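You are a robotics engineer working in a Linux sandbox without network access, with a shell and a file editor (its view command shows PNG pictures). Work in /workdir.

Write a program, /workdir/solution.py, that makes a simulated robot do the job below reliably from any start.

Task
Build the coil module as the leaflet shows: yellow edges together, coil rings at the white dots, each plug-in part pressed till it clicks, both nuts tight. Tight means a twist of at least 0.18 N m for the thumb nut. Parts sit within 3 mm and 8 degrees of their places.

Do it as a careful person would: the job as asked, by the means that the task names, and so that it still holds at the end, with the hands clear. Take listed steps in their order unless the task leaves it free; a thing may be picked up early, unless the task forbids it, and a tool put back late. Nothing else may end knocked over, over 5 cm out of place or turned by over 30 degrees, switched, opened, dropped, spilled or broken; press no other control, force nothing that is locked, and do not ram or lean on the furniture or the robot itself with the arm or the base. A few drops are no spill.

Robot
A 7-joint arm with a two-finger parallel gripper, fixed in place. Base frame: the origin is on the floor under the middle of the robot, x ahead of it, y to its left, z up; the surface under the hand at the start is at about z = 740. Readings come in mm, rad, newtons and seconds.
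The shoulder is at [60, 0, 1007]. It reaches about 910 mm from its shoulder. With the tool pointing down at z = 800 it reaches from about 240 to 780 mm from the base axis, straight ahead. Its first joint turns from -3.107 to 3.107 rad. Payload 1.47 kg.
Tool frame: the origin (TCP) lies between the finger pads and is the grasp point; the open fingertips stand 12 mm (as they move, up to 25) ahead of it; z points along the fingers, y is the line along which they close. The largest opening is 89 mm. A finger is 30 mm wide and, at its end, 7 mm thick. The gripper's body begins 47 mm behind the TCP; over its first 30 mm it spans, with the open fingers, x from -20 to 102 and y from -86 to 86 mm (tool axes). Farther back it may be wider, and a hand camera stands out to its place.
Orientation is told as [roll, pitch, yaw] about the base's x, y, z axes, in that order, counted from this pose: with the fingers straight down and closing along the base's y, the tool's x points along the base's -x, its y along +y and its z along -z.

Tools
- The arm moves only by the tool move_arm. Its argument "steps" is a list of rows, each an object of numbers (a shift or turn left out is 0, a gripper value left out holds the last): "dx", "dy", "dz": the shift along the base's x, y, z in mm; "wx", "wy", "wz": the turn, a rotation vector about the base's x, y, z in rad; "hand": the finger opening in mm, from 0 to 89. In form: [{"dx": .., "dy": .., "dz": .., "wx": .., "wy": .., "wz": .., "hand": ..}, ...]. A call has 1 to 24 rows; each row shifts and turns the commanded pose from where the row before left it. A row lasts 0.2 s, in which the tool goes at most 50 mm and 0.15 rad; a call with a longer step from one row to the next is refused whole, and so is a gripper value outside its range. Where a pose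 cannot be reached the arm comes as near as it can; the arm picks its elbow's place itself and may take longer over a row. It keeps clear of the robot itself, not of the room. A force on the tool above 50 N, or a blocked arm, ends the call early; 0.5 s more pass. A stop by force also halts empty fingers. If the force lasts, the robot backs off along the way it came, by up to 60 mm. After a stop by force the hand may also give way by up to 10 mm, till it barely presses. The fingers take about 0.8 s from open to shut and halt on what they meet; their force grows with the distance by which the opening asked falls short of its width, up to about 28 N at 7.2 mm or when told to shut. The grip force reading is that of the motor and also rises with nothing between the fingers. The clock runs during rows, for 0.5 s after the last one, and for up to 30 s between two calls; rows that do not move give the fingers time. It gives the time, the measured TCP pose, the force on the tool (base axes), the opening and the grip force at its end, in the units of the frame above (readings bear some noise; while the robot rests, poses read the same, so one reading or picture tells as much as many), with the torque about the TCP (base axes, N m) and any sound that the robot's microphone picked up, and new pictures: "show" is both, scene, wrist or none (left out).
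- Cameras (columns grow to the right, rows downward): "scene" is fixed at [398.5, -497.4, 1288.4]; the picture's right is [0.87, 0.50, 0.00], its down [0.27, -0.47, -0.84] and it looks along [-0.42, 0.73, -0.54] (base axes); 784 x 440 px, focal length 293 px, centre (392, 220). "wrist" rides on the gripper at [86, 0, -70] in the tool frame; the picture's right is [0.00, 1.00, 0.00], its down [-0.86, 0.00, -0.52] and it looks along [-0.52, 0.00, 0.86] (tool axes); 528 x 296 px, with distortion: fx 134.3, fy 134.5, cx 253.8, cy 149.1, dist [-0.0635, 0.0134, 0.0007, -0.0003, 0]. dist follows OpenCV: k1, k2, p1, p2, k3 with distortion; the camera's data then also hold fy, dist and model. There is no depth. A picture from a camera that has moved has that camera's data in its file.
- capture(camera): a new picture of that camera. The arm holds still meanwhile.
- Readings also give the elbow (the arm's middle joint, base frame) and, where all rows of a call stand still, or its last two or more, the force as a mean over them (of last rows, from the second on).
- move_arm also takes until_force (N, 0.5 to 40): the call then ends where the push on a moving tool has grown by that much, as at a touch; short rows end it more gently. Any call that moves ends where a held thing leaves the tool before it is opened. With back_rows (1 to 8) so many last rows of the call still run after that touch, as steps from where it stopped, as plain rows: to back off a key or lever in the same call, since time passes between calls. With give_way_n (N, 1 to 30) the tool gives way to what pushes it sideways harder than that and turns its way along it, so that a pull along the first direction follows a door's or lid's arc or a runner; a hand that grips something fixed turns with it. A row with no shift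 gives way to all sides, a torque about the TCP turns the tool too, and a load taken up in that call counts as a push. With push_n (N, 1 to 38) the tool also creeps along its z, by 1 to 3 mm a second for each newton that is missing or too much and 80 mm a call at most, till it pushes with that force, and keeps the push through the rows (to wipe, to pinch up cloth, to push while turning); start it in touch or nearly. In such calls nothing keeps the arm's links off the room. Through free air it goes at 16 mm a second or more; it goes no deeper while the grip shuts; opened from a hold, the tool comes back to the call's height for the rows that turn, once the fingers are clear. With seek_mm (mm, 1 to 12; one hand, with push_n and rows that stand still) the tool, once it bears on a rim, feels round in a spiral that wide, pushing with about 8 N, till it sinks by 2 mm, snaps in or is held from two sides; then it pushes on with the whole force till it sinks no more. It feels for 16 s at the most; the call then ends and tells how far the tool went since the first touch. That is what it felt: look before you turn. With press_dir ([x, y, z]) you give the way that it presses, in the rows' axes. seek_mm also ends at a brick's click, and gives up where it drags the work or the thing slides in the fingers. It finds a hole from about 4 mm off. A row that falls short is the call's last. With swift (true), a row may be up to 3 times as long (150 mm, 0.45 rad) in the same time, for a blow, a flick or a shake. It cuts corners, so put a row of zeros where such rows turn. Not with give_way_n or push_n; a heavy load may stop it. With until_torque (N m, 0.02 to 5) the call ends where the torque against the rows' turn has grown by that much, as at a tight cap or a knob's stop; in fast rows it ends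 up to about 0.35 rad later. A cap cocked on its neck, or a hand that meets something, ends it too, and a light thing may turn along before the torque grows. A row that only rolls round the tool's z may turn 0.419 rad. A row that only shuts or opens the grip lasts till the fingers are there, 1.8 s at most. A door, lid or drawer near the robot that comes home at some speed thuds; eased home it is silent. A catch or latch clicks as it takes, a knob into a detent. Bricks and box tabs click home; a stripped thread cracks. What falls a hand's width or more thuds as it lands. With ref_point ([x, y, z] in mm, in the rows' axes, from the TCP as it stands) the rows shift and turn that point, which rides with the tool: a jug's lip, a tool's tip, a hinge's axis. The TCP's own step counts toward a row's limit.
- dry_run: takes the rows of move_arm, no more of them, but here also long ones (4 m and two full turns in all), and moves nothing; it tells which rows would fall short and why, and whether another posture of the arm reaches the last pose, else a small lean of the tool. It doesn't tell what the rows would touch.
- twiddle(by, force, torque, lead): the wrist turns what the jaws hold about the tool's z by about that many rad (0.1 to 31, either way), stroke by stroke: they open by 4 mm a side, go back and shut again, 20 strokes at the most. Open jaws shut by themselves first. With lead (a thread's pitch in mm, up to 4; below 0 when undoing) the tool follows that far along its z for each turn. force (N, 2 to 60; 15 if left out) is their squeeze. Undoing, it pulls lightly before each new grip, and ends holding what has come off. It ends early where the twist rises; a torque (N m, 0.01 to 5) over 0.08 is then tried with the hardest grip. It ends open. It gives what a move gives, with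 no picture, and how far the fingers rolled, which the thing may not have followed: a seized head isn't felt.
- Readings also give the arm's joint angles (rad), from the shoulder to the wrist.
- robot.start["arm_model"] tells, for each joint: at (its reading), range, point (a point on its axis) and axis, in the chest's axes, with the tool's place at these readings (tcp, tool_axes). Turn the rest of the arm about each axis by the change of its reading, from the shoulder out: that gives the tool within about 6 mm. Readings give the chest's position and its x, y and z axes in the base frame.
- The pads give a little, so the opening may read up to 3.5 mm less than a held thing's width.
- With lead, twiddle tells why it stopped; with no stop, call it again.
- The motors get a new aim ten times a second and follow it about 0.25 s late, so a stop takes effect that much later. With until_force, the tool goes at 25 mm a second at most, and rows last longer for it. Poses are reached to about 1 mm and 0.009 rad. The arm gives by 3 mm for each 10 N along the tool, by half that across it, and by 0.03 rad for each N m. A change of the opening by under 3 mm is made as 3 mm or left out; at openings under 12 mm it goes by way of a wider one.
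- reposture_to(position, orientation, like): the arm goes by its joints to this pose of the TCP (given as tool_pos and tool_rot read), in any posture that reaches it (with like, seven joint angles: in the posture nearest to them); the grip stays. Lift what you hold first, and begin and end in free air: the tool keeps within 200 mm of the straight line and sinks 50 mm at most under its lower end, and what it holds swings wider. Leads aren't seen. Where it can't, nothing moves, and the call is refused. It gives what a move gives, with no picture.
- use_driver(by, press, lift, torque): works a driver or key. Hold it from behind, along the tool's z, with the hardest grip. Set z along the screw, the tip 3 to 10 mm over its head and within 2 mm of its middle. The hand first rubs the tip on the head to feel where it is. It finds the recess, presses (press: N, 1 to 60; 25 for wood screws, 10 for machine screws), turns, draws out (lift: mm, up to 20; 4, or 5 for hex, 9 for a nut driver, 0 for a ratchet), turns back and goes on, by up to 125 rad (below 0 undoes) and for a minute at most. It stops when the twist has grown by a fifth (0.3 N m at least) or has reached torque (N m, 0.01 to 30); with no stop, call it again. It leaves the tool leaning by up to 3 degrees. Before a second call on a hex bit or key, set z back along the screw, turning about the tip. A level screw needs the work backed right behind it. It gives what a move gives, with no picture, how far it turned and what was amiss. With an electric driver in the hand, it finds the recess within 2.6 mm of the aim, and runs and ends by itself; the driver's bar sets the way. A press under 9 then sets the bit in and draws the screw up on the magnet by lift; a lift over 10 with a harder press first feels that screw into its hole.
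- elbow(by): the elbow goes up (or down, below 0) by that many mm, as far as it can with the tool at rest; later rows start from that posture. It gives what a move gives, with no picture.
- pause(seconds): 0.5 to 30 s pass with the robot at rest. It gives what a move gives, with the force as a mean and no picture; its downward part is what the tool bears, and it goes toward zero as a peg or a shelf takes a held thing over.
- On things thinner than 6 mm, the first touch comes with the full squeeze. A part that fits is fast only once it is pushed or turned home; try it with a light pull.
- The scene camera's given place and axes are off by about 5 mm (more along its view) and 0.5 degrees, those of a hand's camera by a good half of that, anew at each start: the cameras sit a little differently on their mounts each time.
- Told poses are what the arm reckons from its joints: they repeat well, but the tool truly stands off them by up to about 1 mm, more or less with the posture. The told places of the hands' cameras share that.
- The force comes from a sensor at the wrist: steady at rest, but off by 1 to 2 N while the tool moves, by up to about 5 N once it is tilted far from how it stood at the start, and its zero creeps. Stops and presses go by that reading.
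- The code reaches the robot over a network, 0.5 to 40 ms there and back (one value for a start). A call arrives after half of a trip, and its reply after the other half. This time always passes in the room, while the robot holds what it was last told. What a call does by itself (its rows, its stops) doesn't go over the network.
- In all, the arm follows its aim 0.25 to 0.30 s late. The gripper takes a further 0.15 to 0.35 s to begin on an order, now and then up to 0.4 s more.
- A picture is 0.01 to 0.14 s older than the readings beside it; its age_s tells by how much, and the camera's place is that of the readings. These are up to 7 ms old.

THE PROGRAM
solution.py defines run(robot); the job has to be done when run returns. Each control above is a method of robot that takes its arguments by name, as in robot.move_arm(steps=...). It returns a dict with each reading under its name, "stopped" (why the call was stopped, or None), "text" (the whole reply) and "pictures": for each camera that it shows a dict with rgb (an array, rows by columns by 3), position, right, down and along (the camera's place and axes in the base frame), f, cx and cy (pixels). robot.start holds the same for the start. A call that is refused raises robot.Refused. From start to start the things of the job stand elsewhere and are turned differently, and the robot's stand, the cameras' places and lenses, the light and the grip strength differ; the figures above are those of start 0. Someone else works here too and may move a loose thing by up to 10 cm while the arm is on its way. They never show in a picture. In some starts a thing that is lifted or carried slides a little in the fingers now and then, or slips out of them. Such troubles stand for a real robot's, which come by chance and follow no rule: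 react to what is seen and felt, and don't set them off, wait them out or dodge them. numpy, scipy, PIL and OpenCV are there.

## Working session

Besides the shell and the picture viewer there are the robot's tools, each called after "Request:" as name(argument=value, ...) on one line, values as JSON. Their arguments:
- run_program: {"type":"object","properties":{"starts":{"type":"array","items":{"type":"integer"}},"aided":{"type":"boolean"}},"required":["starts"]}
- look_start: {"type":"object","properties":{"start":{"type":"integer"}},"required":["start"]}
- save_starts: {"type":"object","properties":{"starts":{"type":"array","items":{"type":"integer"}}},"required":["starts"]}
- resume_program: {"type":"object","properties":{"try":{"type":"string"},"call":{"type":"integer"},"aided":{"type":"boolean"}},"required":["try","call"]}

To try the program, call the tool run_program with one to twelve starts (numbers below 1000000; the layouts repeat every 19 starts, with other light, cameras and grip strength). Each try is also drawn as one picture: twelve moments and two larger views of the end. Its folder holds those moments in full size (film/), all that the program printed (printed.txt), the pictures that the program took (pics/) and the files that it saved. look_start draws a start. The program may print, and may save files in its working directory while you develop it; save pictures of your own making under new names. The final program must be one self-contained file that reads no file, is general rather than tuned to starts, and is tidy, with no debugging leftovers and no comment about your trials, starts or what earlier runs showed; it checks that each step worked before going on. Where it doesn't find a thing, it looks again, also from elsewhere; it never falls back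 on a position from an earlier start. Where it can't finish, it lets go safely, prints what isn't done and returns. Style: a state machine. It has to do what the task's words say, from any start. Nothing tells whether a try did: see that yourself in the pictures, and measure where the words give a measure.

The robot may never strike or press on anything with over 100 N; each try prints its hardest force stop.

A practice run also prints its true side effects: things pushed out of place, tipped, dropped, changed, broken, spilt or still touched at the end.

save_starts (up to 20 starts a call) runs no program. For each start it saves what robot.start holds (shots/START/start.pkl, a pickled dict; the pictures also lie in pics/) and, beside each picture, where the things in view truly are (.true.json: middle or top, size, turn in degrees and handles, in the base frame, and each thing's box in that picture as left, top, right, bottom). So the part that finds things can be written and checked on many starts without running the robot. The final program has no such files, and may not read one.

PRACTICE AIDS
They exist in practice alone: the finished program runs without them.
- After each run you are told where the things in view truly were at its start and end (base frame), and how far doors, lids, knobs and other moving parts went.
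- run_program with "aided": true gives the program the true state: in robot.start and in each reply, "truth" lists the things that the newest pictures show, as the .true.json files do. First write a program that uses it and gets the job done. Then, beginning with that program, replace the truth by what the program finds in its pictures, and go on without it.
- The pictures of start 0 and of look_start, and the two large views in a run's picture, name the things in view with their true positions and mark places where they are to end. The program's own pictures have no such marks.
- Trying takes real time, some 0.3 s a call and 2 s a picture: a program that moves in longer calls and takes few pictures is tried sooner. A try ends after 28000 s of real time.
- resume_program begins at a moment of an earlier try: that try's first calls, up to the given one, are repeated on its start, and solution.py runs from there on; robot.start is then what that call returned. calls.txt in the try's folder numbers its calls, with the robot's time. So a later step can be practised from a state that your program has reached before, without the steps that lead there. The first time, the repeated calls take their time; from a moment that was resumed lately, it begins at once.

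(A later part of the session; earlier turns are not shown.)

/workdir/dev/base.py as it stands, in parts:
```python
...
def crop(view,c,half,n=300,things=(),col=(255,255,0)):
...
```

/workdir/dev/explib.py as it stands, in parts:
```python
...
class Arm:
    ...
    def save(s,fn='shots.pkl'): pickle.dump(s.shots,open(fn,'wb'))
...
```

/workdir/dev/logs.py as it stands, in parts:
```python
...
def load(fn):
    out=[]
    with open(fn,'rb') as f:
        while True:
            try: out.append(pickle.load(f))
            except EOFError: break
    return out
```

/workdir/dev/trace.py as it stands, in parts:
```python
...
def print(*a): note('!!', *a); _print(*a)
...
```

```bash
cd /workdir; sed -n 1140,1215p runs/035_start53/calls.txt; ls runs/035_start53/pics | tail -24; grep -n "twiddle" -B30 -A40 solution.py | sed -n 1,220p
```

```text
1140 2005.8 s capture
1141 2007.4 s move_arm
1142 2008.2 s move_arm
1143 2008.9 s move_arm
1144 2010.9 s move_arm
1145 2012.0 s move_arm
1146 2077.0 s twiddle
1147 2139.1 s twiddle
1148 2139.9 s move_arm
1149 2174.9 s twiddle
1150 2175.6 s move_arm
1151 2176.8 s move_arm
1152 2176.8 s capture
1153 2177.9 s move_arm
1154 2182.2 s move_arm
1155 2183.2 s move_arm
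1156 2183.2 s capture
1157 2187.9 s move_arm
1158 2187.9 s capture
1159 2192.5 s move_arm
1160 2193.7 s reposture_to
1161 2194.6 s move_arm
1162 2194.6 s capture
1163 2199.2 s move_arm
1164 2200.5 s reposture_to
1165 2201.4 s move_arm
1166 2201.5 s capture
1167 2212.2 s move_arm
1168 2214.3 s move_arm
1169 2215.2 s move_arm
1170 2215.3 s capture
1171 2216.2 s move_arm
1172 2217.4 s move_arm
1173 2222.9 s move_arm
1174 2223.9 s move_arm
1175 2223.9 s capture
1176 2228.6 s move_arm
1177 2228.6 s capture
1178 2233.2 s move_arm
1179 2233.2 s capture
1180 2237.9 s move_arm
1181 2237.9 s capture
1182 2248.5 s move_arm
1183 2250.6 s move_arm
1184 2251.6 s move_arm
1185 2251.6 s capture
1186 2252.6 s move_arm
1187 2253.3 s move_arm
1188 2254.1 s move_arm
1189 2256.0 s move_arm
1190 2257.4 s move_arm
1191 2258.5 s move_arm
1192 2262.2 s move_arm
1193 2263.1 s move_arm
1194 2263.1 s capture
1195 2264.4 s move_arm
1196 2266.5 s move_arm
1197 2266.5 s capture
1198 2268.0 s move_arm
1199 2268.8 s move_arm
1200 2269.5 s move_arm
1201 2271.2 s move_arm
1202 2277.2 s move_arm
1203 2343.3 s twiddle
1204 2406.1 s twiddle
1205 2433.8 s twiddle
1206 2434.6 s move_arm
1207 2497.5 s twiddle
1208 2498.2 s move_arm
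1209 2499.4 s move_arm
1210 2499.4 s capture
1211 2500.6 s move_arm
936_wrist.json
936_wrist.png
938_wrist.json
938_wrist.png
941_wrist.json
941_wrist.png
949_wrist.json
949_wrist.png
960_wrist.json
960_wrist.png
968_wrist.json
968_wrist.png
971_wrist.json
971_wrist.png
979_wrist.json
979_wrist.png
981_wrist.json
981_wrist.png
984_wrist.json
984_wrist.png
989_wrist.json
989_wrist.png
996_wrist.json
996_wrist.png
2161-            if self.move.thing.kind == "cover" and self.height_left() < 10:
2162-                self.work_down()
2163-            if self.height_left() < 3.5:
2164-                self.let_go()
2165-                return self.verify
2166-            if self.height_left() > before - 2:
2167-                seeks += 1
2168-                if seeks > 3:
2169-                    break
2170-                arm.press(8, seek=4 if self.height_left() > 8 else 2)
2171-        return self.try_again
2172-
2173-    def work_down(self):
2174-        """Works the cover past the step that the studs have just over the sleeves, letting the studs centre the hand."""
2175-        for count, radius in enumerate((1.8, 3.0) * 4):
2176-            self.arm.wiggle(5, radius)
2177-            if count >= 3 and self.height_left() < 2.2:
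2178-                return
2179-            self.arm.shift((self.arm.weigh() - self.unloaded) * (0.3, 0.3, 0))
2180-
2181-    def screw(self):
2182-        """Starts the nut on its stud and turns it till it is tight."""
2183-        arm = self.arm
2184-        arm.touch(self.move.target @ self.hold, 3)
2185-        arm.press(6, seek=3 if self.height_left() > self.entry_height() - 2 else None)
2186-        if self.height_left() > self.entry_height() - 1:
2187-            return self.try_again
2188-        for _ in range(7):
2189-            if self.height_left() < -1:
2190-                arm.shift(Z * (1 - self.height_left()))
2191:            arm.call("twiddle", by=25, lead=THREAD_PITCH, torque=NUT_TORQUE)
2192-            if "torque asked" in (arm.reading["stopped"] or ""):
2193-                self.let_go()
2194-                return self.verify
2195-        self.part = self.let_go()
2196-        self.world.remember(self.part)
2197-        raise Trouble("the nut did not get tight")
2198-
2199-    def try_again(self):
2200-        """Lifts the thing off and lines it up once more."""
2201-        self.attempts += 1
2202-        self.arm.shift(Z * (self.entry_height() + 10 - self.height_left()), step=8.0)
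2203-        if self.attempts >= (1 if self.move.thing.kind == "board" else 3):
2204-            self.module_doubted = True
2205-            raise Trouble(f"the {self.move.thing.kind} does not go in")
2206-        return self.carry
2207-
2208-    def verify(self):
2209-        """Checks by sight that the part sits in its place; in doubt, from all round."""
2210-        world, kind, place = self.world, self.move.thing.kind, self.place_aimed_at()
2211-        rise, score = seating(kind, self.move.target, [self.arm.look()])
2212-        if score < 0.8 * LEAST_SCORE[kind] or rise > 3:
2213-            views = self.look_round(apply(self.move.target, SHAPES[kind].middle))
2214-            world.locate_module(views)
2215-            rise, score = seating(kind, world.chassis.frame @ place, views)
2216-        if score < 0.5 * LEAST_SCORE[kind] or rise > 4:
2217-            self.part = Thing(kind, shifted(world.chassis.frame @ place, Z * rise), 1.0)
2218-            world.remember(self.part)
2219-            self.module_doubted = True
2220-            raise Trouble(f"the {kind} is not seen in its place")
2221-        return self.count_in
2222-
2223-    def place_aimed_at(self):
2224-        return min(self.due()[1], key=lambda place: gap_between(self.world.chassis.frame @ place, self.move.target)[0])
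2225-
2226-    def count_in(self):
2227-        self.world.add_fitted(self.move.thing.kind, self.place_aimed_at())
2228-        self.tours = self.regrips = 0
2229-        return self.look_under if self.move.thing.kind == "board" else self.choose
2230-
2231-    def look_under(self):
```

```bash
cd /workdir; python - <<'E'
from PIL import Image
import json
ims=[]
for r,n in (("53",1210),("53",1152),("62",1184),("44",1280),("38",1015)):
    import glob
    f=glob.glob(f"runs/035_start{r}/pics/*{n}_wrist.png")
    print(r,n,f)
    if f: ims.append(Image.open(f[0]).convert("RGB").resize((792,444),Image.LANCZOS))
ims.append(Image.open("runs/035_start53/film/11_2501s.png").convert("RGB").resize((792,444)))
W=Image.new("RGB",(792*2,444*3))
for i,m in enumerate(ims): W.paste(m,((i%2)*792,(i//2)*444))
W.save("/tmp/m.png")
E
```

```text
53 1210 []
53 1152 []
62 1184 []
44 1280 []
38 1015 ['runs/035_start38/pics/1015_wrist.png']
```

View /tmp/m.png

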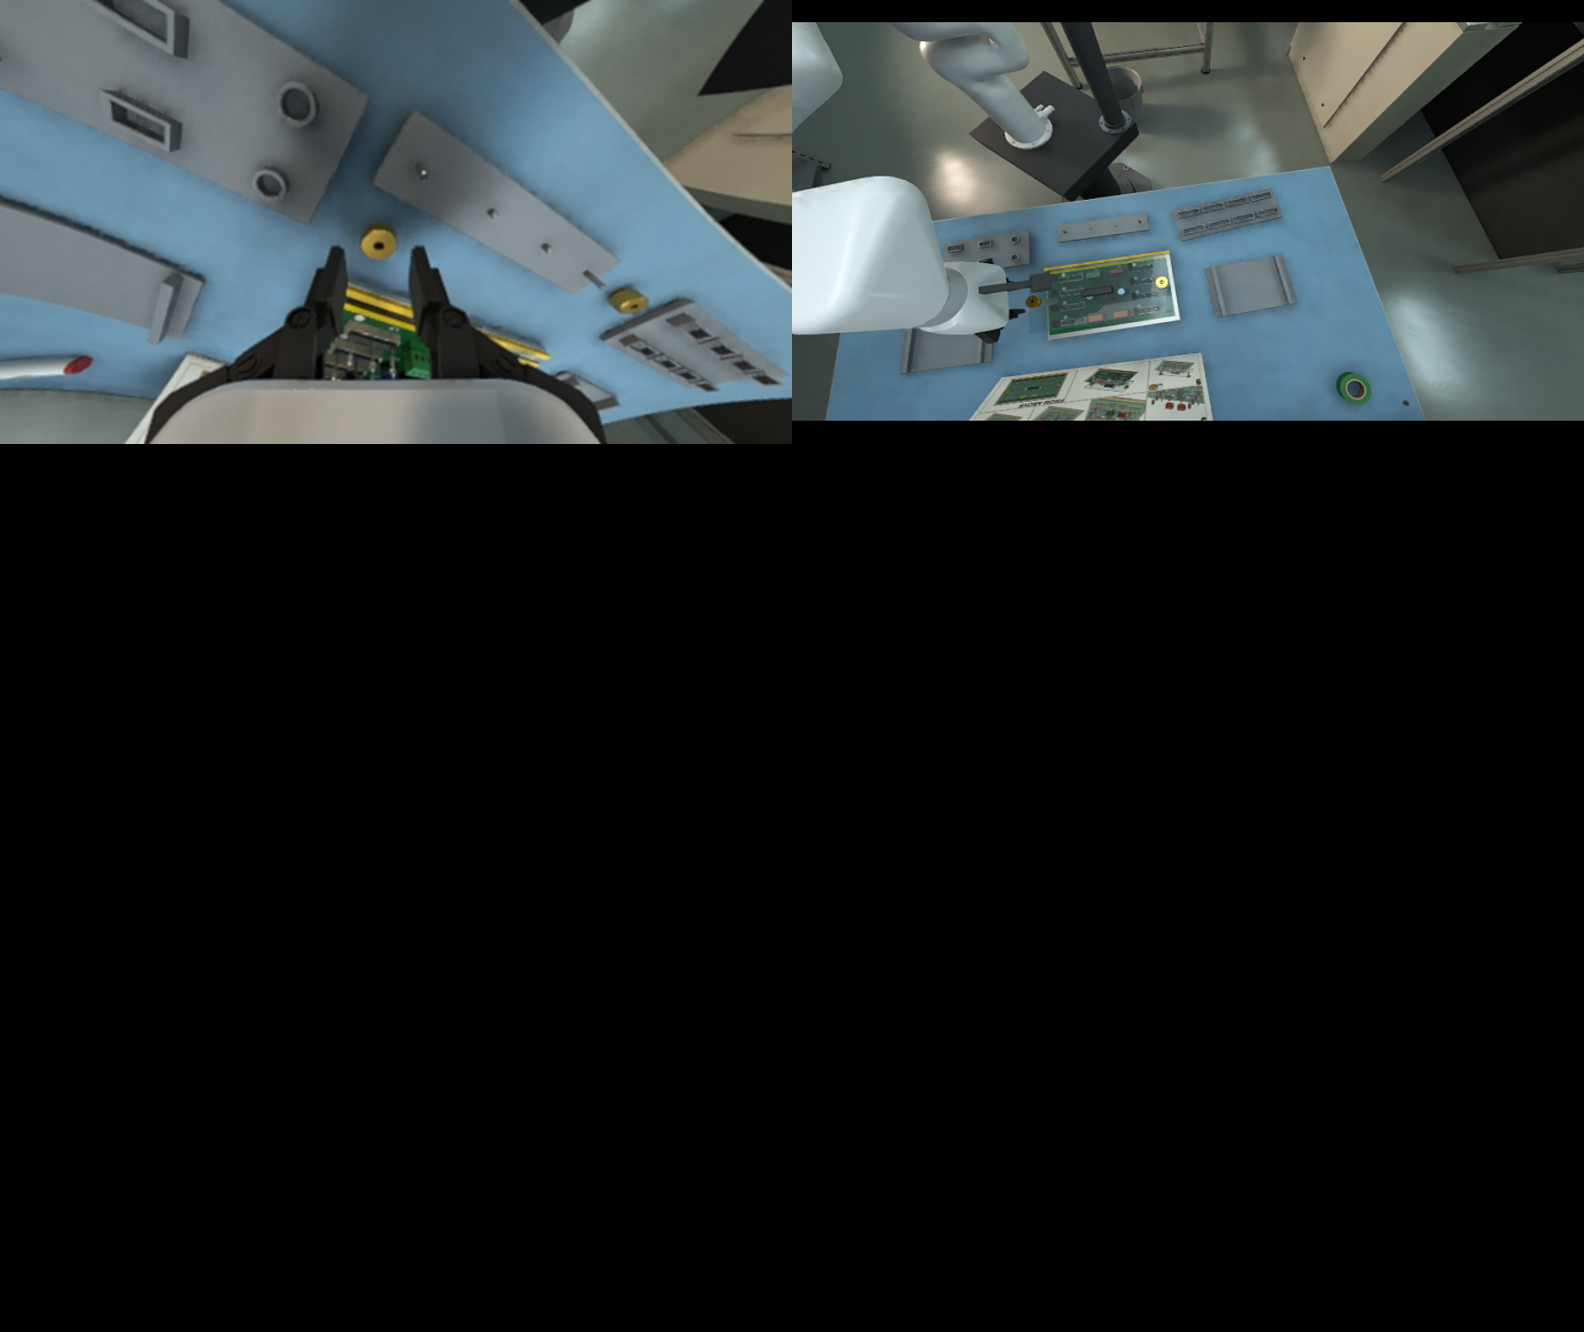

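```bash
cd /workdir; python - <<'E'
from PIL import Image
import json,glob,os
ims=[]
for r in ("53","62","44","38"):
    fs=sorted(glob.glob(f"runs/035_start{r}/pics/*_wrist.png"),key=lambda f:int(os.path.basename(f).split("_")[0]))
    print(r,[os.path.basename(f) for f in fs[-3:]])
    m=Image.open(fs[-1]).convert("RGB")
    ims.append(m.crop((130,60,390,240)).resize((780,540),Image.LANCZOS))
    print(json.load(open(fs[-1].replace(".png",".json"))).get("position"))
W=Image.new("RGB",(780*2,540*2))
for i,m in enumerate(ims): W.paste(m,((i%2)*780,(i//2)*540))
W.save("/tmp/m.png")
E
grep -n "NUT_TORQUE" solution.py; grep -n "def seating" -A25 solution.py
```

```text
53 ['1262_wrist.png', '1265_wrist.png', '1280_wrist.png']
[318.7, 456.4, 970.5]
62 ['1241_wrist.png', '1244_wrist.png', '1253_wrist.png']
[537.1, 379.1, 969.0]
44 ['1331_wrist.png', '1334_wrist.png', '1347_wrist.png']
[516.8, 455.6, 969.9]
38 ['1066_wrist.png', '1069_wrist.png', '1080_wrist.png']
[624.3, 371.8, 971.6]
1772:THREAD_PITCH, NUT_TORQUE = 1.0, 0.27
2191:            arm.call("twiddle", by=25, lead=THREAD_PITCH, torque=NUT_TORQUE)
1817:def seating(kind, frame, views):
1818-    """How far above its seat a part is seen to stand, and how well it is seen there."""
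1819-    rises = np.arange(-3, 30, 0.5)
1820-    scores = rate(SHAPES[kind], np.array([shifted(frame, Z * rise) for rise in rises]), views, 0.8)
1821-    best = np.argmax(scores - 0.04 * (rises > 3))
1822-    return rises[best], scores[best]
1823-
1824-
1825-class Job:
1826-    """Each state is a method that returns the next state."""
1827-
1828-    def __init__(self, robot):
1829-        self.arm = Arm(robot)
1830-        views = [View(picture, Camera()) for picture in robot.start["pictures"].values()]
1831-        self.world = World(self.arm.kinematics.shoulder, views)
1832-        self.offsets = itertools.cycle((0, 60, -50))    # of the stations, from one tour of the bench to the next
1833-        self.steps = leaflet_steps()
1834-        self.part = None                # the thing being worked on
1835-        self.move = None                # what is planned for it
1836-        self.hold = None                # the tool's pose in the thing's frame while it is held
1837-        self.attempts = 0               # at fitting it with this hold
1838-        self.unloaded = None            # the force reading with the part hanging free
1839-        self.module_doubted = self.chassis_slid = False
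1840-        self.tours = self.regrips = 0   # rounds of the bench and times a thing was put down, since the last part was fitted
1841-        self.setbacks = 0
1842-
```

View /tmp/m.png

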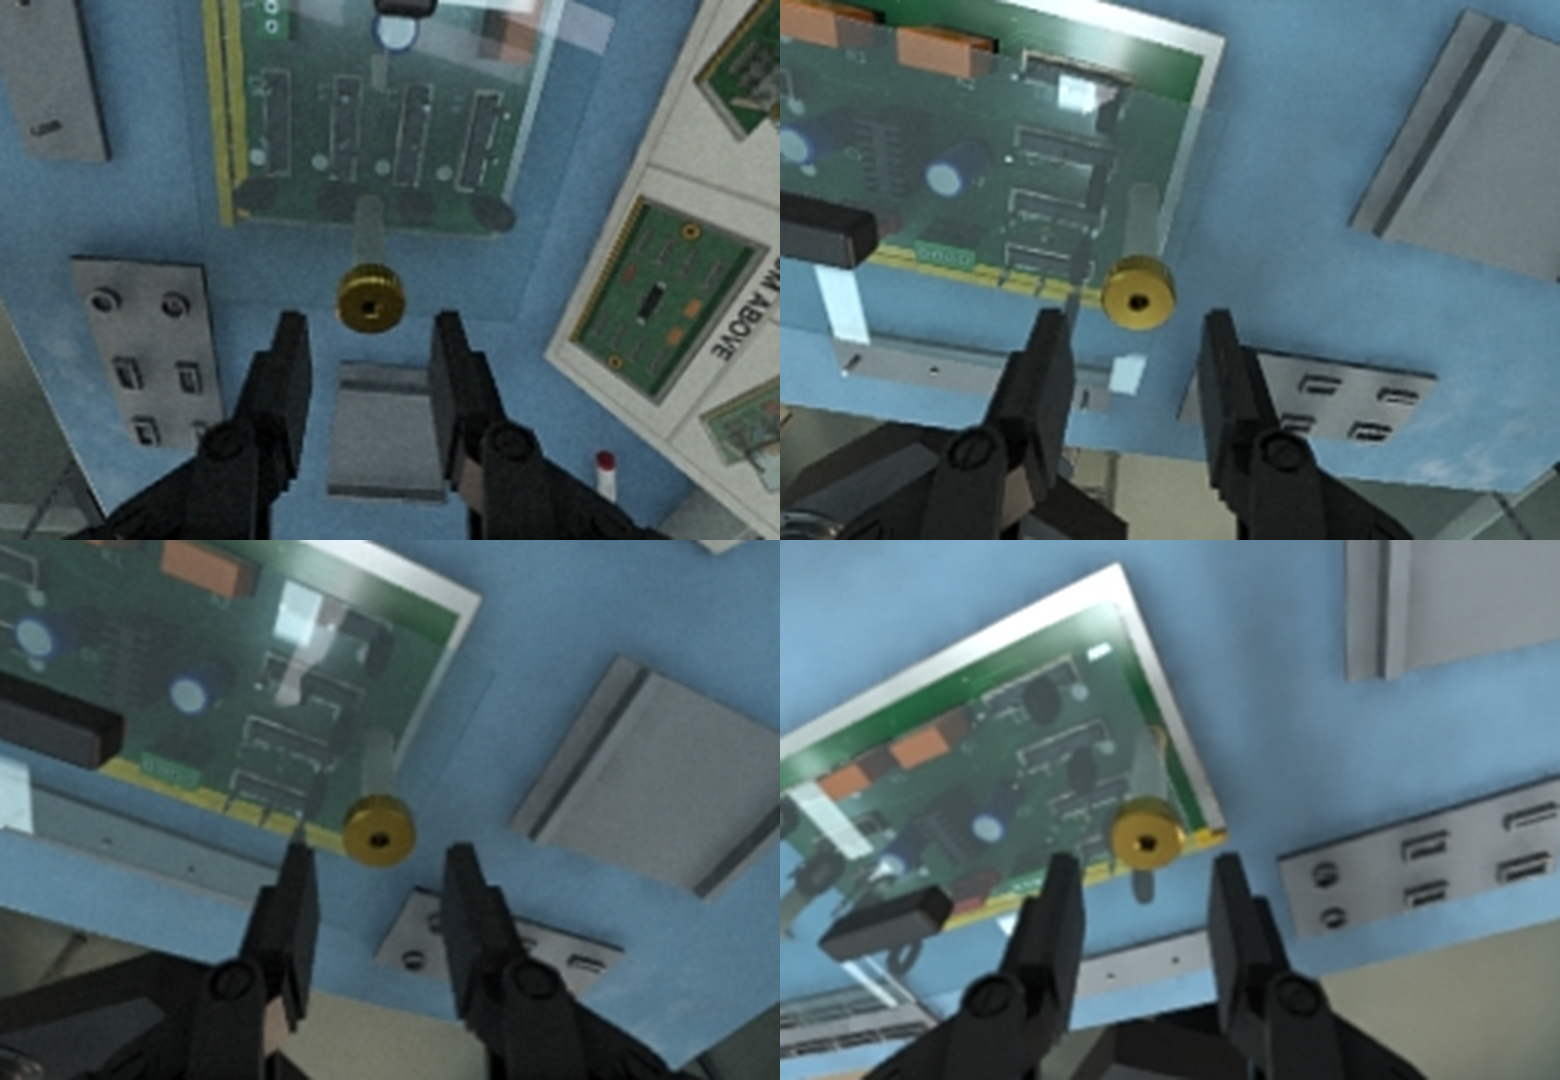

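Request:
run_program(starts=[41,42,66,67])

```text
start 41: the program ran to its end; ended at 2305 s after 1026 calls; force stops 0; side effects: none; picture: runs/036_start41/film.png
truly, at the start (base frame, mm): module chassis middle [436.0, 444.0, 796.0], turned -50.0 degrees; circuit board middle [213.0, 719.0, 776.0], turned 134.0 degrees; spacer sleeve middle [213.0, 408.0, 788.0], turned -35.0 degrees; spacer sleeve middle [361.0, 305.0, 788.0], turned -35.0 degrees; guard cover middle [751.0, 333.0, 765.0], turned -147.0 degrees; plug-in coil middle [-65.0, 590.0, 747.0], turned 147.0 degrees; plug-in coil middle [57.0, 561.0, 783.0], turned -37.0 degrees; plug-in coil middle [106.0, 523.0, 783.0], turned -37.0 degrees; plug-in coil middle [101.0, 462.0, 748.0], turned -6.0 degrees; plug-in coil middle [37.0, 636.0, 783.0], turned -37.0 degrees; plug-in coil middle [86.0, 599.0, 783.0], turned -37.0 degrees; plug-in coil middle [135.0, 561.0, 783.0], turned -37.0 degrees; plug-in coil middle [185.0, 523.0, 783.0], turned -37.0 degrees; capacitor middle [450.0, 92.0, 749.0], turned -142.0 degrees; capacitor middle [359.0, 145.0, 749.0], turned -166.0 degrees; relay middle [252.0, 278.0, 746.0], turned -40.0 degrees
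truly, at the end (base frame, mm): module chassis middle [436.0, 444.0, 796.0], turned -50.0 degrees; circuit board middle [436.0, 443.0, 776.0], turned -50.0 degrees; spacer sleeve middle [357.0, 540.0, 799.0], turned -49.0 degrees; spacer sleeve middle [515.0, 348.0, 799.0], turned 22.0 degrees; guard cover middle [435.0, 444.0, 850.0], turned 130.0 degrees; plug-in coil middle [373.0, 495.0, 795.0], turned -50.0 degrees; plug-in coil middle [398.0, 517.0, 795.0], turned -50.0 degrees; plug-in coil middle [346.0, 473.0, 795.0], turned -50.0 degrees; plug-in coil middle [425.0, 538.0, 795.0], turned -50.0 degrees; plug-in coil middle [448.0, 350.0, 795.0], turned -51.0 degrees; plug-in coil middle [500.0, 394.0, 795.0], turned -51.0 degrees; plug-in coil middle [474.0, 371.0, 795.0], turned -51.0 degrees; plug-in coil middle [527.0, 415.0, 795.0], turned -51.0 degrees; capacitor middle [416.0, 470.0, 781.0], turned -117.0 degrees; capacitor middle [458.0, 419.0, 781.0], turned -48.0 degrees; relay middle [492.0, 457.0, 779.0], turned 130.0 degrees
pick: the nut is not as it was seen
the nut is not where it was
The coil module is built.

start 42: the program ran to its end; ended at 2377 s after 1104 calls; force stops 0; side effects: none; picture: runs/036_start42/film.png
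truly, at the start (base frame, mm): module chassis middle [646.0, -44.0, 796.0], turned -87.0 degrees; circuit board middle [642.0, 284.0, 772.0], turned 179.0 degrees; spacer sleeve middle [444.0, -23.0, 788.0], turned -73.0 degrees; spacer sleeve middle [496.0, -196.0, 788.0], turned -73.0 degrees; guard cover middle [647.0, -383.0, 772.0], turned -86.0 degrees; plug-in coil middle [464.0, 397.0, 747.0], turned 166.0 degrees; plug-in coil middle [434.0, 256.0, 783.0], turned -90.0 degrees; plug-in coil middle [392.0, 190.0, 747.0], turned -17.0 degrees; plug-in coil middle [383.0, 111.0, 748.0], turned -52.0 degrees; plug-in coil middle [482.0, 318.0, 783.0], turned -90.0 degrees; plug-in coil middle [482.0, 256.0, 783.0], turned -90.0 degrees; plug-in coil middle [526.0, 156.0, 752.0], turned -92.0 degrees; plug-in coil middle [482.0, 132.0, 783.0], turned -90.0 degrees; capacitor middle [351.0, -137.0, 749.0], turned 56.0 degrees; capacitor middle [381.0, -358.0, 749.0], turned -172.0 degrees; relay middle [411.0, -519.0, 746.0], turned -34.0 degrees
truly, at the end (base frame, mm): module chassis middle [646.0, -44.0, 796.0], turned -87.0 degrees; circuit board middle [646.0, -44.0, 776.0], turned -87.0 degrees; spacer sleeve middle [639.0, 80.0, 799.0], turned -50.0 degrees; spacer sleeve middle [653.0, -168.0, 799.0], turned -3.0 degrees; guard cover middle [646.0, -44.0, 850.0], turned -87.0 degrees; plug-in coil middle [591.0, 32.0, 795.0], turned -87.0 degrees; plug-in coil middle [601.0, -127.0, 795.0], turned -87.0 degrees; plug-in coil middle [625.0, 35.0, 795.0], turned -86.0 degrees; plug-in coil middle [693.0, 39.0, 795.0], turned -86.0 degrees; plug-in coil middle [635.0, -125.0, 795.0], turned -87.0 degrees; plug-in coil middle [668.0, -123.0, 795.0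], turned -87.0 degrees; plug-in coil middle [660.0, 36.0, 795.0], turned -87.0 degrees; plug-in coil middle [702.0, -121.0, 795.0], turned -87.0 degrees; capacitor middle [646.0, -11.0, 782.0], turned -87.0 degrees; capacitor middle [650.0, -77.0, 782.0], turned -84.0 degrees; relay middle [699.0, -67.0, 779.0], turned -87.0 degrees
carry: the way was blocked: stopped in row 17: the held thing left the tool; the commanded pose is now the measured one
the coil is not where it was
carry: the way was blocked: stopped in row 19: the held thing left the tool; the commanded pose is now the measured one
The coil module is built.

start 66: the program ran to its end; ended at 2553 s after 1216 calls; force stops 0; side effects: none; picture: runs/036_start66/film.png
truly, at the start (base frame, mm): module chassis middle [482.0, 458.0, 796.0], turned -47.0 degrees; circuit board middle [211.0, 776.0, 776.0], turned -45.0 degrees; spacer sleeve middle [235.0, 468.0, 788.0], turned -45.0 degrees; spacer sleeve middle [361.0, 340.0, 788.0], turned -45.0 degrees; guard cover middle [746.0, 250.0, 772.0], turned 127.0 degrees; plug-in coil middle [-15.0, 733.0, 748.0], turned -82.0 degrees; plug-in coil middle [64.0, 639.0, 783.0], turned -45.0 degrees; plug-in coil middle [105.0, 562.0, 754.0], turned -152.0 degrees; plug-in coil middle [140.0, 486.0, 747.0], turned -5.0 degrees; plug-in coil middle [99.0, 672.0, 783.0], turned -45.0 degrees; plug-in coil middle [142.0, 628.0, 783.0], turned -45.0 degrees; plug-in coil middle [214.0, 515.0, 747.0], turned 79.0 degrees; capacitor middle [670.0, 122.0, 749.0], turned 115.0 degrees; capacitor middle [469.0, 303.0, 749.0], turned -37.0 degrees; relay middle [517.0, 84.0, 746.0], turned 59.0 degrees; relay middle [681.0, 33.0, 746.0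], turned -168.0 degrees
truly, at the end (base frame, mm): module chassis middle [481.0, 454.0, 796.0], turned -48.0 degrees; circuit board middle [481.0, 454.0, 776.0], turned -48.0 degrees; spacer sleeve middle [563.0, 361.0, 799.0], turned 30.0 degrees; spacer sleeve middle [399.0, 547.0, 799.0], turned -27.0 degrees; guard cover middle [481.0, 454.0, 850.0], turned 132.0 degrees; plug-in coil middle [390.0, 481.0, 795.0], turned -48.0 degrees; plug-in coil middle [522.0, 384.0, 795.0], turned -49.0 degrees; plug-in coil middle [549.0, 405.0, 796.0], turned -49.0 degrees; plug-in coil middle [573.0, 429.0, 795.0], turned -49.0 degrees; plug-in coil middle [441.0, 526.0, 795.0], turned -49.0 degrees; plug-in coil middle [497.0, 361.0, 795.0], turned -49.0 degrees; plug-in coil middle [416.0, 503.0, 795.0], turned -49.0 degrees; capacitor middle [461.0, 480.0, 782.0], turned -47.0 degrees; capacitor middle [504.0, 431.0, 781.0], turned -38.0 degrees; relay middle [503.0, 508.0, 779.0], turned 132.0 degrees; relay middle [537.0, 470.0, 779.0], turned 132.0 degrees
The coil module is built.

start 67: the program ran to its end; ended at 3351 s after 1792 calls; force stops 0; side effects: none; picture: runs/036_start67/film.png
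truly, at the start (base frame, mm): module chassis middle [398.0, 479.0, 796.0], turned -49.0 degrees; circuit board middle [99.0, 761.0, 776.0], turned -39.0 degrees; spacer sleeve middle [190.0, 426.0, 788.0], turned -37.0 degrees; spacer sleeve middle [334.0, 319.0, 788.0], turned -37.0 degrees; guard cover middle [748.0, 380.0, 771.0], turned 51.0 degrees; plug-in coil middle [-24.0, 638.0, 783.0], turned -45.0 degrees; plug-in coil middle [-37.0, 552.0, 747.0], turned -44.0 degrees; plug-in coil middle [42.0, 500.0, 747.0], turned 28.0 degrees; plug-in coil middle [102.0, 447.0, 750.0], turned -15.0 degrees; plug-in coil middle [10.0, 672.0, 783.0], turned -45.0 degrees; plug-in coil middle [54.0, 628.0, 783.0], turned -45.0 degrees; plug-in coil middle [79.0, 566.0, 783.0], turned 156.0 degrees; plug-in coil middle [142.0, 540.0, 783.0], turned -45.0 degrees; capacitor middle [383.0, 130.0, 749.0], turned 40.0 degrees; capacitor middle [454.0, 69.0, 749.0], turned -108.0 degrees; relay middle [361.0, 206.0, 753.0], turned -26.0 degrees
truly, at the end (base frame, mm): module chassis middle [398.0, 479.0, 796.0], turned -49.0 degrees; circuit board middle [398.0, 478.0, 776.0], turned -49.0 degrees; spacer sleeve middle [317.0, 572.0, 799.0], turned -48.0 degrees; spacer sleeve middle [479.0, 384.0, 799.0], turned 23.0 degrees; guard cover middle [748.0, 380.0, 771.0], turned 51.0 degrees; plug-in coil middle [490.0, 451.0, 795.0], turned -50.0 degrees; plug-in coil middle [360.0, 550.0, 795.0], turned -49.0 degrees; plug-in coil middle [385.0, 573.0, 795.0], turned -50.0 degrees; plug-in coil middle [334.0, 528.0, 795.0], turned -50.0 degrees; plug-in coil middle [438.0, 407.0, 795.0], turned -50.0 degrees; plug-in coil middle [309.0, 507.0, 795.0], turned -49.0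 degrees; plug-in coil middle [412.0, 385.0, 795.0], turned -50.0 degrees; capacitor middle [378.0, 504.0, 782.0], turned 7.0 degrees; capacitor middle [421.0, 454.0, 782.0], turned -51.0 degrees; relay middle [454.0, 492.0, 779.0], turned 131.0 degrees; relay middle [420.0, 531.0, 779.0], turned 132.0 degrees
pick: the coil is not as it was seen
pick: the coil is not as it was seen
pick: the fingers met something over the coil
pick: the fingers met something over the coil
pick: the cover is not as it was seen
pick: the cover is not between the pads as it should be
pick: the cover is not between the pads as it should be
pick: the cover is not between the pads as it should be
pick: the cover is not as it was seen
pick: the cover is not as it was seen
pick: the cover is not between the pads as it should be
pick: the cover is not between the pads as it should be
pick: the cover is not between the pads as it should be
pick: the cover is not between the pads as it should be
pick: the cover is not between the pads as it should be
pick: the cover is not as it was seen
pick: the cover is not between the pads as it should be
pick: the cover is not as it was seen
pick: the cover is not between the pads as it should be
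pick: the cover is not between the pads as it should be
pick: the cover is not as it was seen
pick: the cover is not between the pads as it should be
pick: the cover is not between the pads as it should be
pick: the cover is not between the pads as it should be
pick: the cover is not as it was seen
pick: the cover is not between the pads as it should be
pick: the cover is not between the pads as it should be
pick: the cover is not as it was seen
pick: the cover is not between the pads as it should be
pick: the cover is not as it was seen
pick: the cover is not between the pads as it should be
pick: the cover is not as it was seen
pick: the cover is not between the pads as it should be
pick: the cover is not between the pads as it should be
pick: the cover is not between the pads as it should be
pick: the cover is not as it was seen
pick: the cover is not as it was seen
pick: the cover is not between the pads as it should be
pick: the cover is not as it was seen
pick: the cover is not between the pads as it should be
Not done: 1 x cover, and the steps after it.
```

View /workdir/runs/036_start67/film.png

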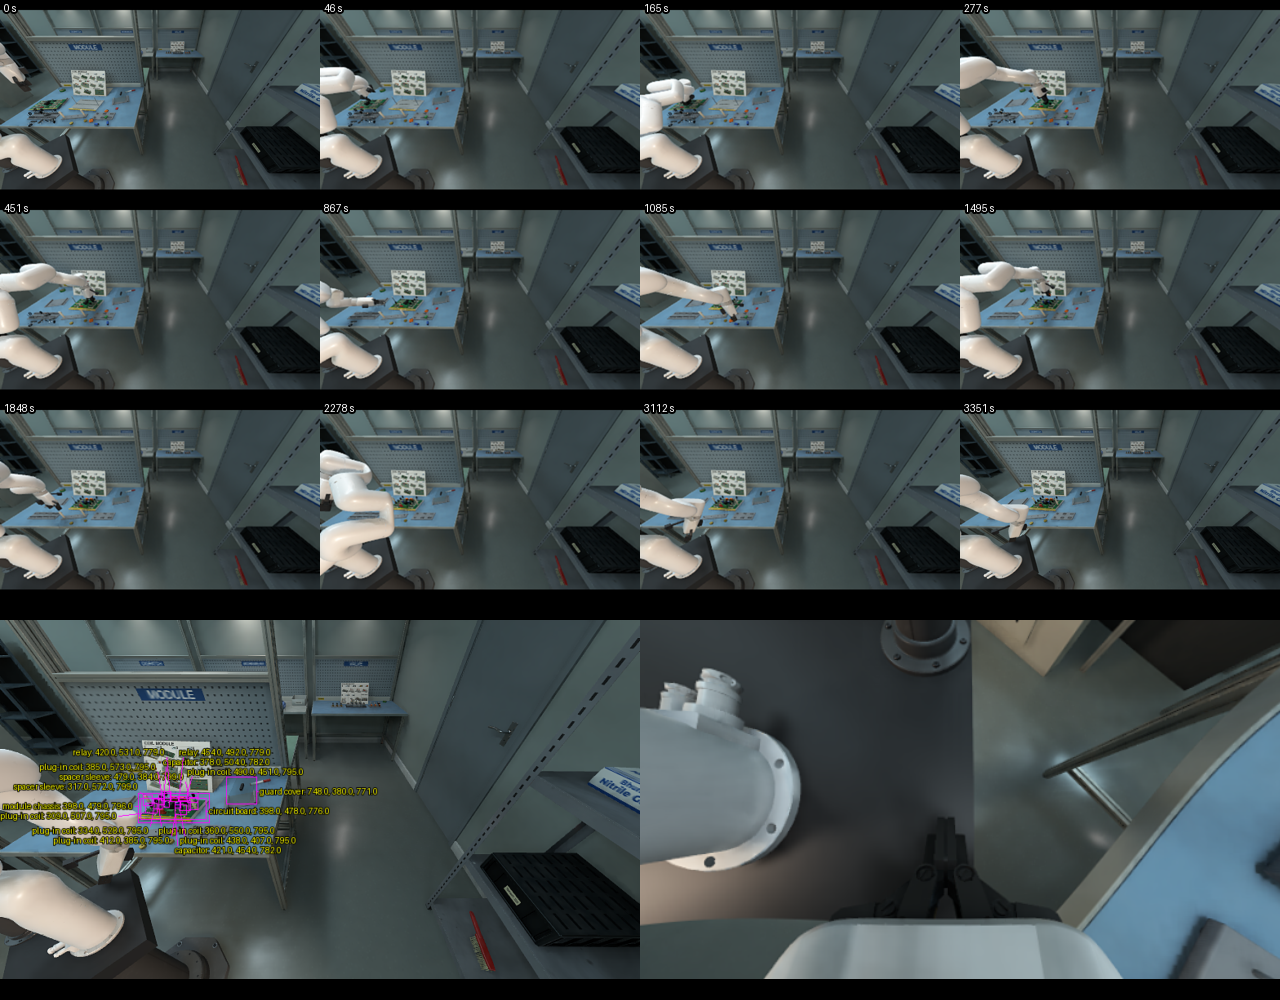

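```bash
cd /workdir; grep -n "cover" solution.py | cut -c1-190; cat /tmp/mm.py; cat dev/pics.py
```

```text
1:"""Builds the coil module in the leaflet's order: board, plug-in parts, sleeves, cover, thumb nuts.
410:    def cover(self, pieces):
626:    """The chassis with what is fitted to it so far; of the clear cover only the handle."""
629:        pieces += [(apply(frame, corners), paint) for corners, paint in SHAPES[kind].parts[kind == "cover":]]
638:    "board rest": rest_shape(176, 140), "cover rest": rest_shape(178, 120),
642:    "cover": Shape((box((274, 130, 3)), None), (box((60, 16, 23), 3), "dark")),
694:         "sleeve": ("white", (0, 0, 38)), "cover": ("dark", (0, 0, 18)), "board": ("dark", (0, 0, 18)),
695:         **{kind: ("grey", (0, 0, 10)) for kind in ("chassis", "rack", "tray", "holder", "board rest", "cover rest")},
818:    attitudes = ANY_AXIS if kind in ROUND else ASKEW if kind in ("board", "cover") else ANY_WAY_UP
896:        if other is not thing and other.kind != "cover" and np.linalg.norm(aside) < thing.shape.radius + other.shape.radius:
922:    level = 16 if kind in ("board", "cover") else 0
1174:        view.cover([apply(self.tool, corners) for corners in box_corners(*hand_boxes(self.gap))[:12]
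1214:    "cover": [(Y, (0, 0, 15), (60, 16, 22), 0), (X, (0, 0, 15), (60, 16, 22), 0.8)],
1233:              **dict.fromkeys(("cover", "relay", "terminal", "fuse"), [0, 180]), **dict.fromkeys(ROUND, range(0, 360, 18))}
1262:        """For each place of the TCP (thing's frame): the share of the pinched face that the pads cover, and how far off their middle."""
1403:               "chassis": 0.4, "board": 0.42, "cover": 0.3, "rack": 0.33, "tray": 0.38, "holder": 0.38,
1404:               "board rest": 0.4, "cover rest": 0.3, "leaflet foot": 0.2}
1405:HEADINGS = {"board": np.arange(0, 360, 6), "cover": np.arange(0, 180, 5), "leaflet foot": np.arange(-30, 31, 3)}
1412:FITTING_LEAN = {"board": (0.8, 2), "cover": (0.8, 2), "nut": (0.07, 50), "sleeve": (0.3, 8)}
1482:            self.explained &= self.covered([thing]) <= self.covered(self.things())
1499:        """The heights of the known things, of what else covers the table, of the back wall and the robot."""
1510:        self.explained |= self.covered(self.things())
1512:    def covered(self, things):
1536:        for kinds in (("chassis", "board"), ("tray", "holder", "rack"), ("cover", "leaflet foot")):
1543:            if not placed and "cover" not in kinds:
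1546:        for kind in ("board", "cover"):
1592:        """Finds the board or the cover anew round its last place, however it lies."""
1648:        return 45 if self.needed("cover") else MODULE_TOP
1756:        if thing.kind in ("board", "cover"):
1782:    steps += [("sleeve", [pose((x, 0, seat)) for x in (-STUD_X, STUD_X)]), ("cover", [pose((seat + 76) * Z)])]
1850:                state = self.recover if self.setbacks < MOST_SETBACKS and state != self.give_up else self.give_up
2066:        view.cover([apply(held, piece) for piece in move.thing.shape.pieces[kind == "cover":]])
2156:        """Lowers the board, a sleeve or the cover over the studs, feeling round wherever it catches."""
2161:            if self.move.thing.kind == "cover" and self.height_left() < 10:
2174:        """Works the cover past the step that the studs have just over the sleeves, letting the studs centre the hand."""
2241:    def recover(self):
import glob,cv2,numpy as np,sys
run,a,n=sys.argv[1],int(sys.argv[2]),int(sys.argv[3])
fs=sorted(glob.glob('/workdir/runs/%s/pics/*_wrist.png'%run),key=lambda f:int(f.split('/')[-1].split('_')[0]))
fs=[f for f in fs if a<=int(f.split('/')[-1].split('_')[0])][:n]
ims=[]
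for f in fs:
    im=cv2.imread(f);cv2.putText(im,f.split('/')[-1].split('_')[0],(5,20),0,.7,(0,255,255),2);ims.append(im)
while len(ims)%3: ims.append(ims[0]*0)
cv2.imwrite('/tmp/m.png',np.vstack([np.hstack(ims[i:i+3]) for i in range(0,len(ims),3)]))
from base import *
def pic(run,n,cam='wrist'):
    d=json.load(open('runs/%s/pics/%03d_%s.json'%(run,n,cam)));d['rgb']=cv2.imread('runs/%s/pics/%03d_%s.png'%(run,n,cam))[...,::-1].copy();return d
def nums(run): return sorted(int(os.path.basename(f).split('_')[0]) for f in glob.glob('runs/%s/pics/*_wrist.png'%run))
def pview(run,n,cam,gap=88.):
    v=View(pic(run,n),cam,245);v.n=n
    v.tool=v.told@inverse(pose(CAMERA_AT,Rotation.from_matrix(CAMERA_AXES).as_matrix()))
    v.cover([apply(v.tool,c) for c in box_corners(*hand_boxes(gap))[:12] if c[:,2].min()>-90]);return v
def world_of(run,count=26):
    fn='runs/%s/world.pkl'%run
    cam=Camera()
    w=World(np.array([60.,0,1007]),[View(pic(run,0,c),Camera()) for c in('scene','wrist')])
    if os.path.exists(fn):
        cam.mount,cam.table,big,loose,w.bare,w.explained=pickle.load(open(fn,'rb'));w.big={k:Thing(*t) for k,t in big.items()};w.loose=[Thing(*t) for t in loose];return cam,w
    w.take_stock([pview(run,n,cam) for n in nums(run)[1:1+count]])
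    pickle.dump((cam.mount,cam.table,{k:(t.kind,t.frame,t.score) for k,t in w.big.items()},[(t.kind,t.frame,t.score) for t in w.loose],w.bare,w.explained),open(fn,'wb'))
    return cam,w
```

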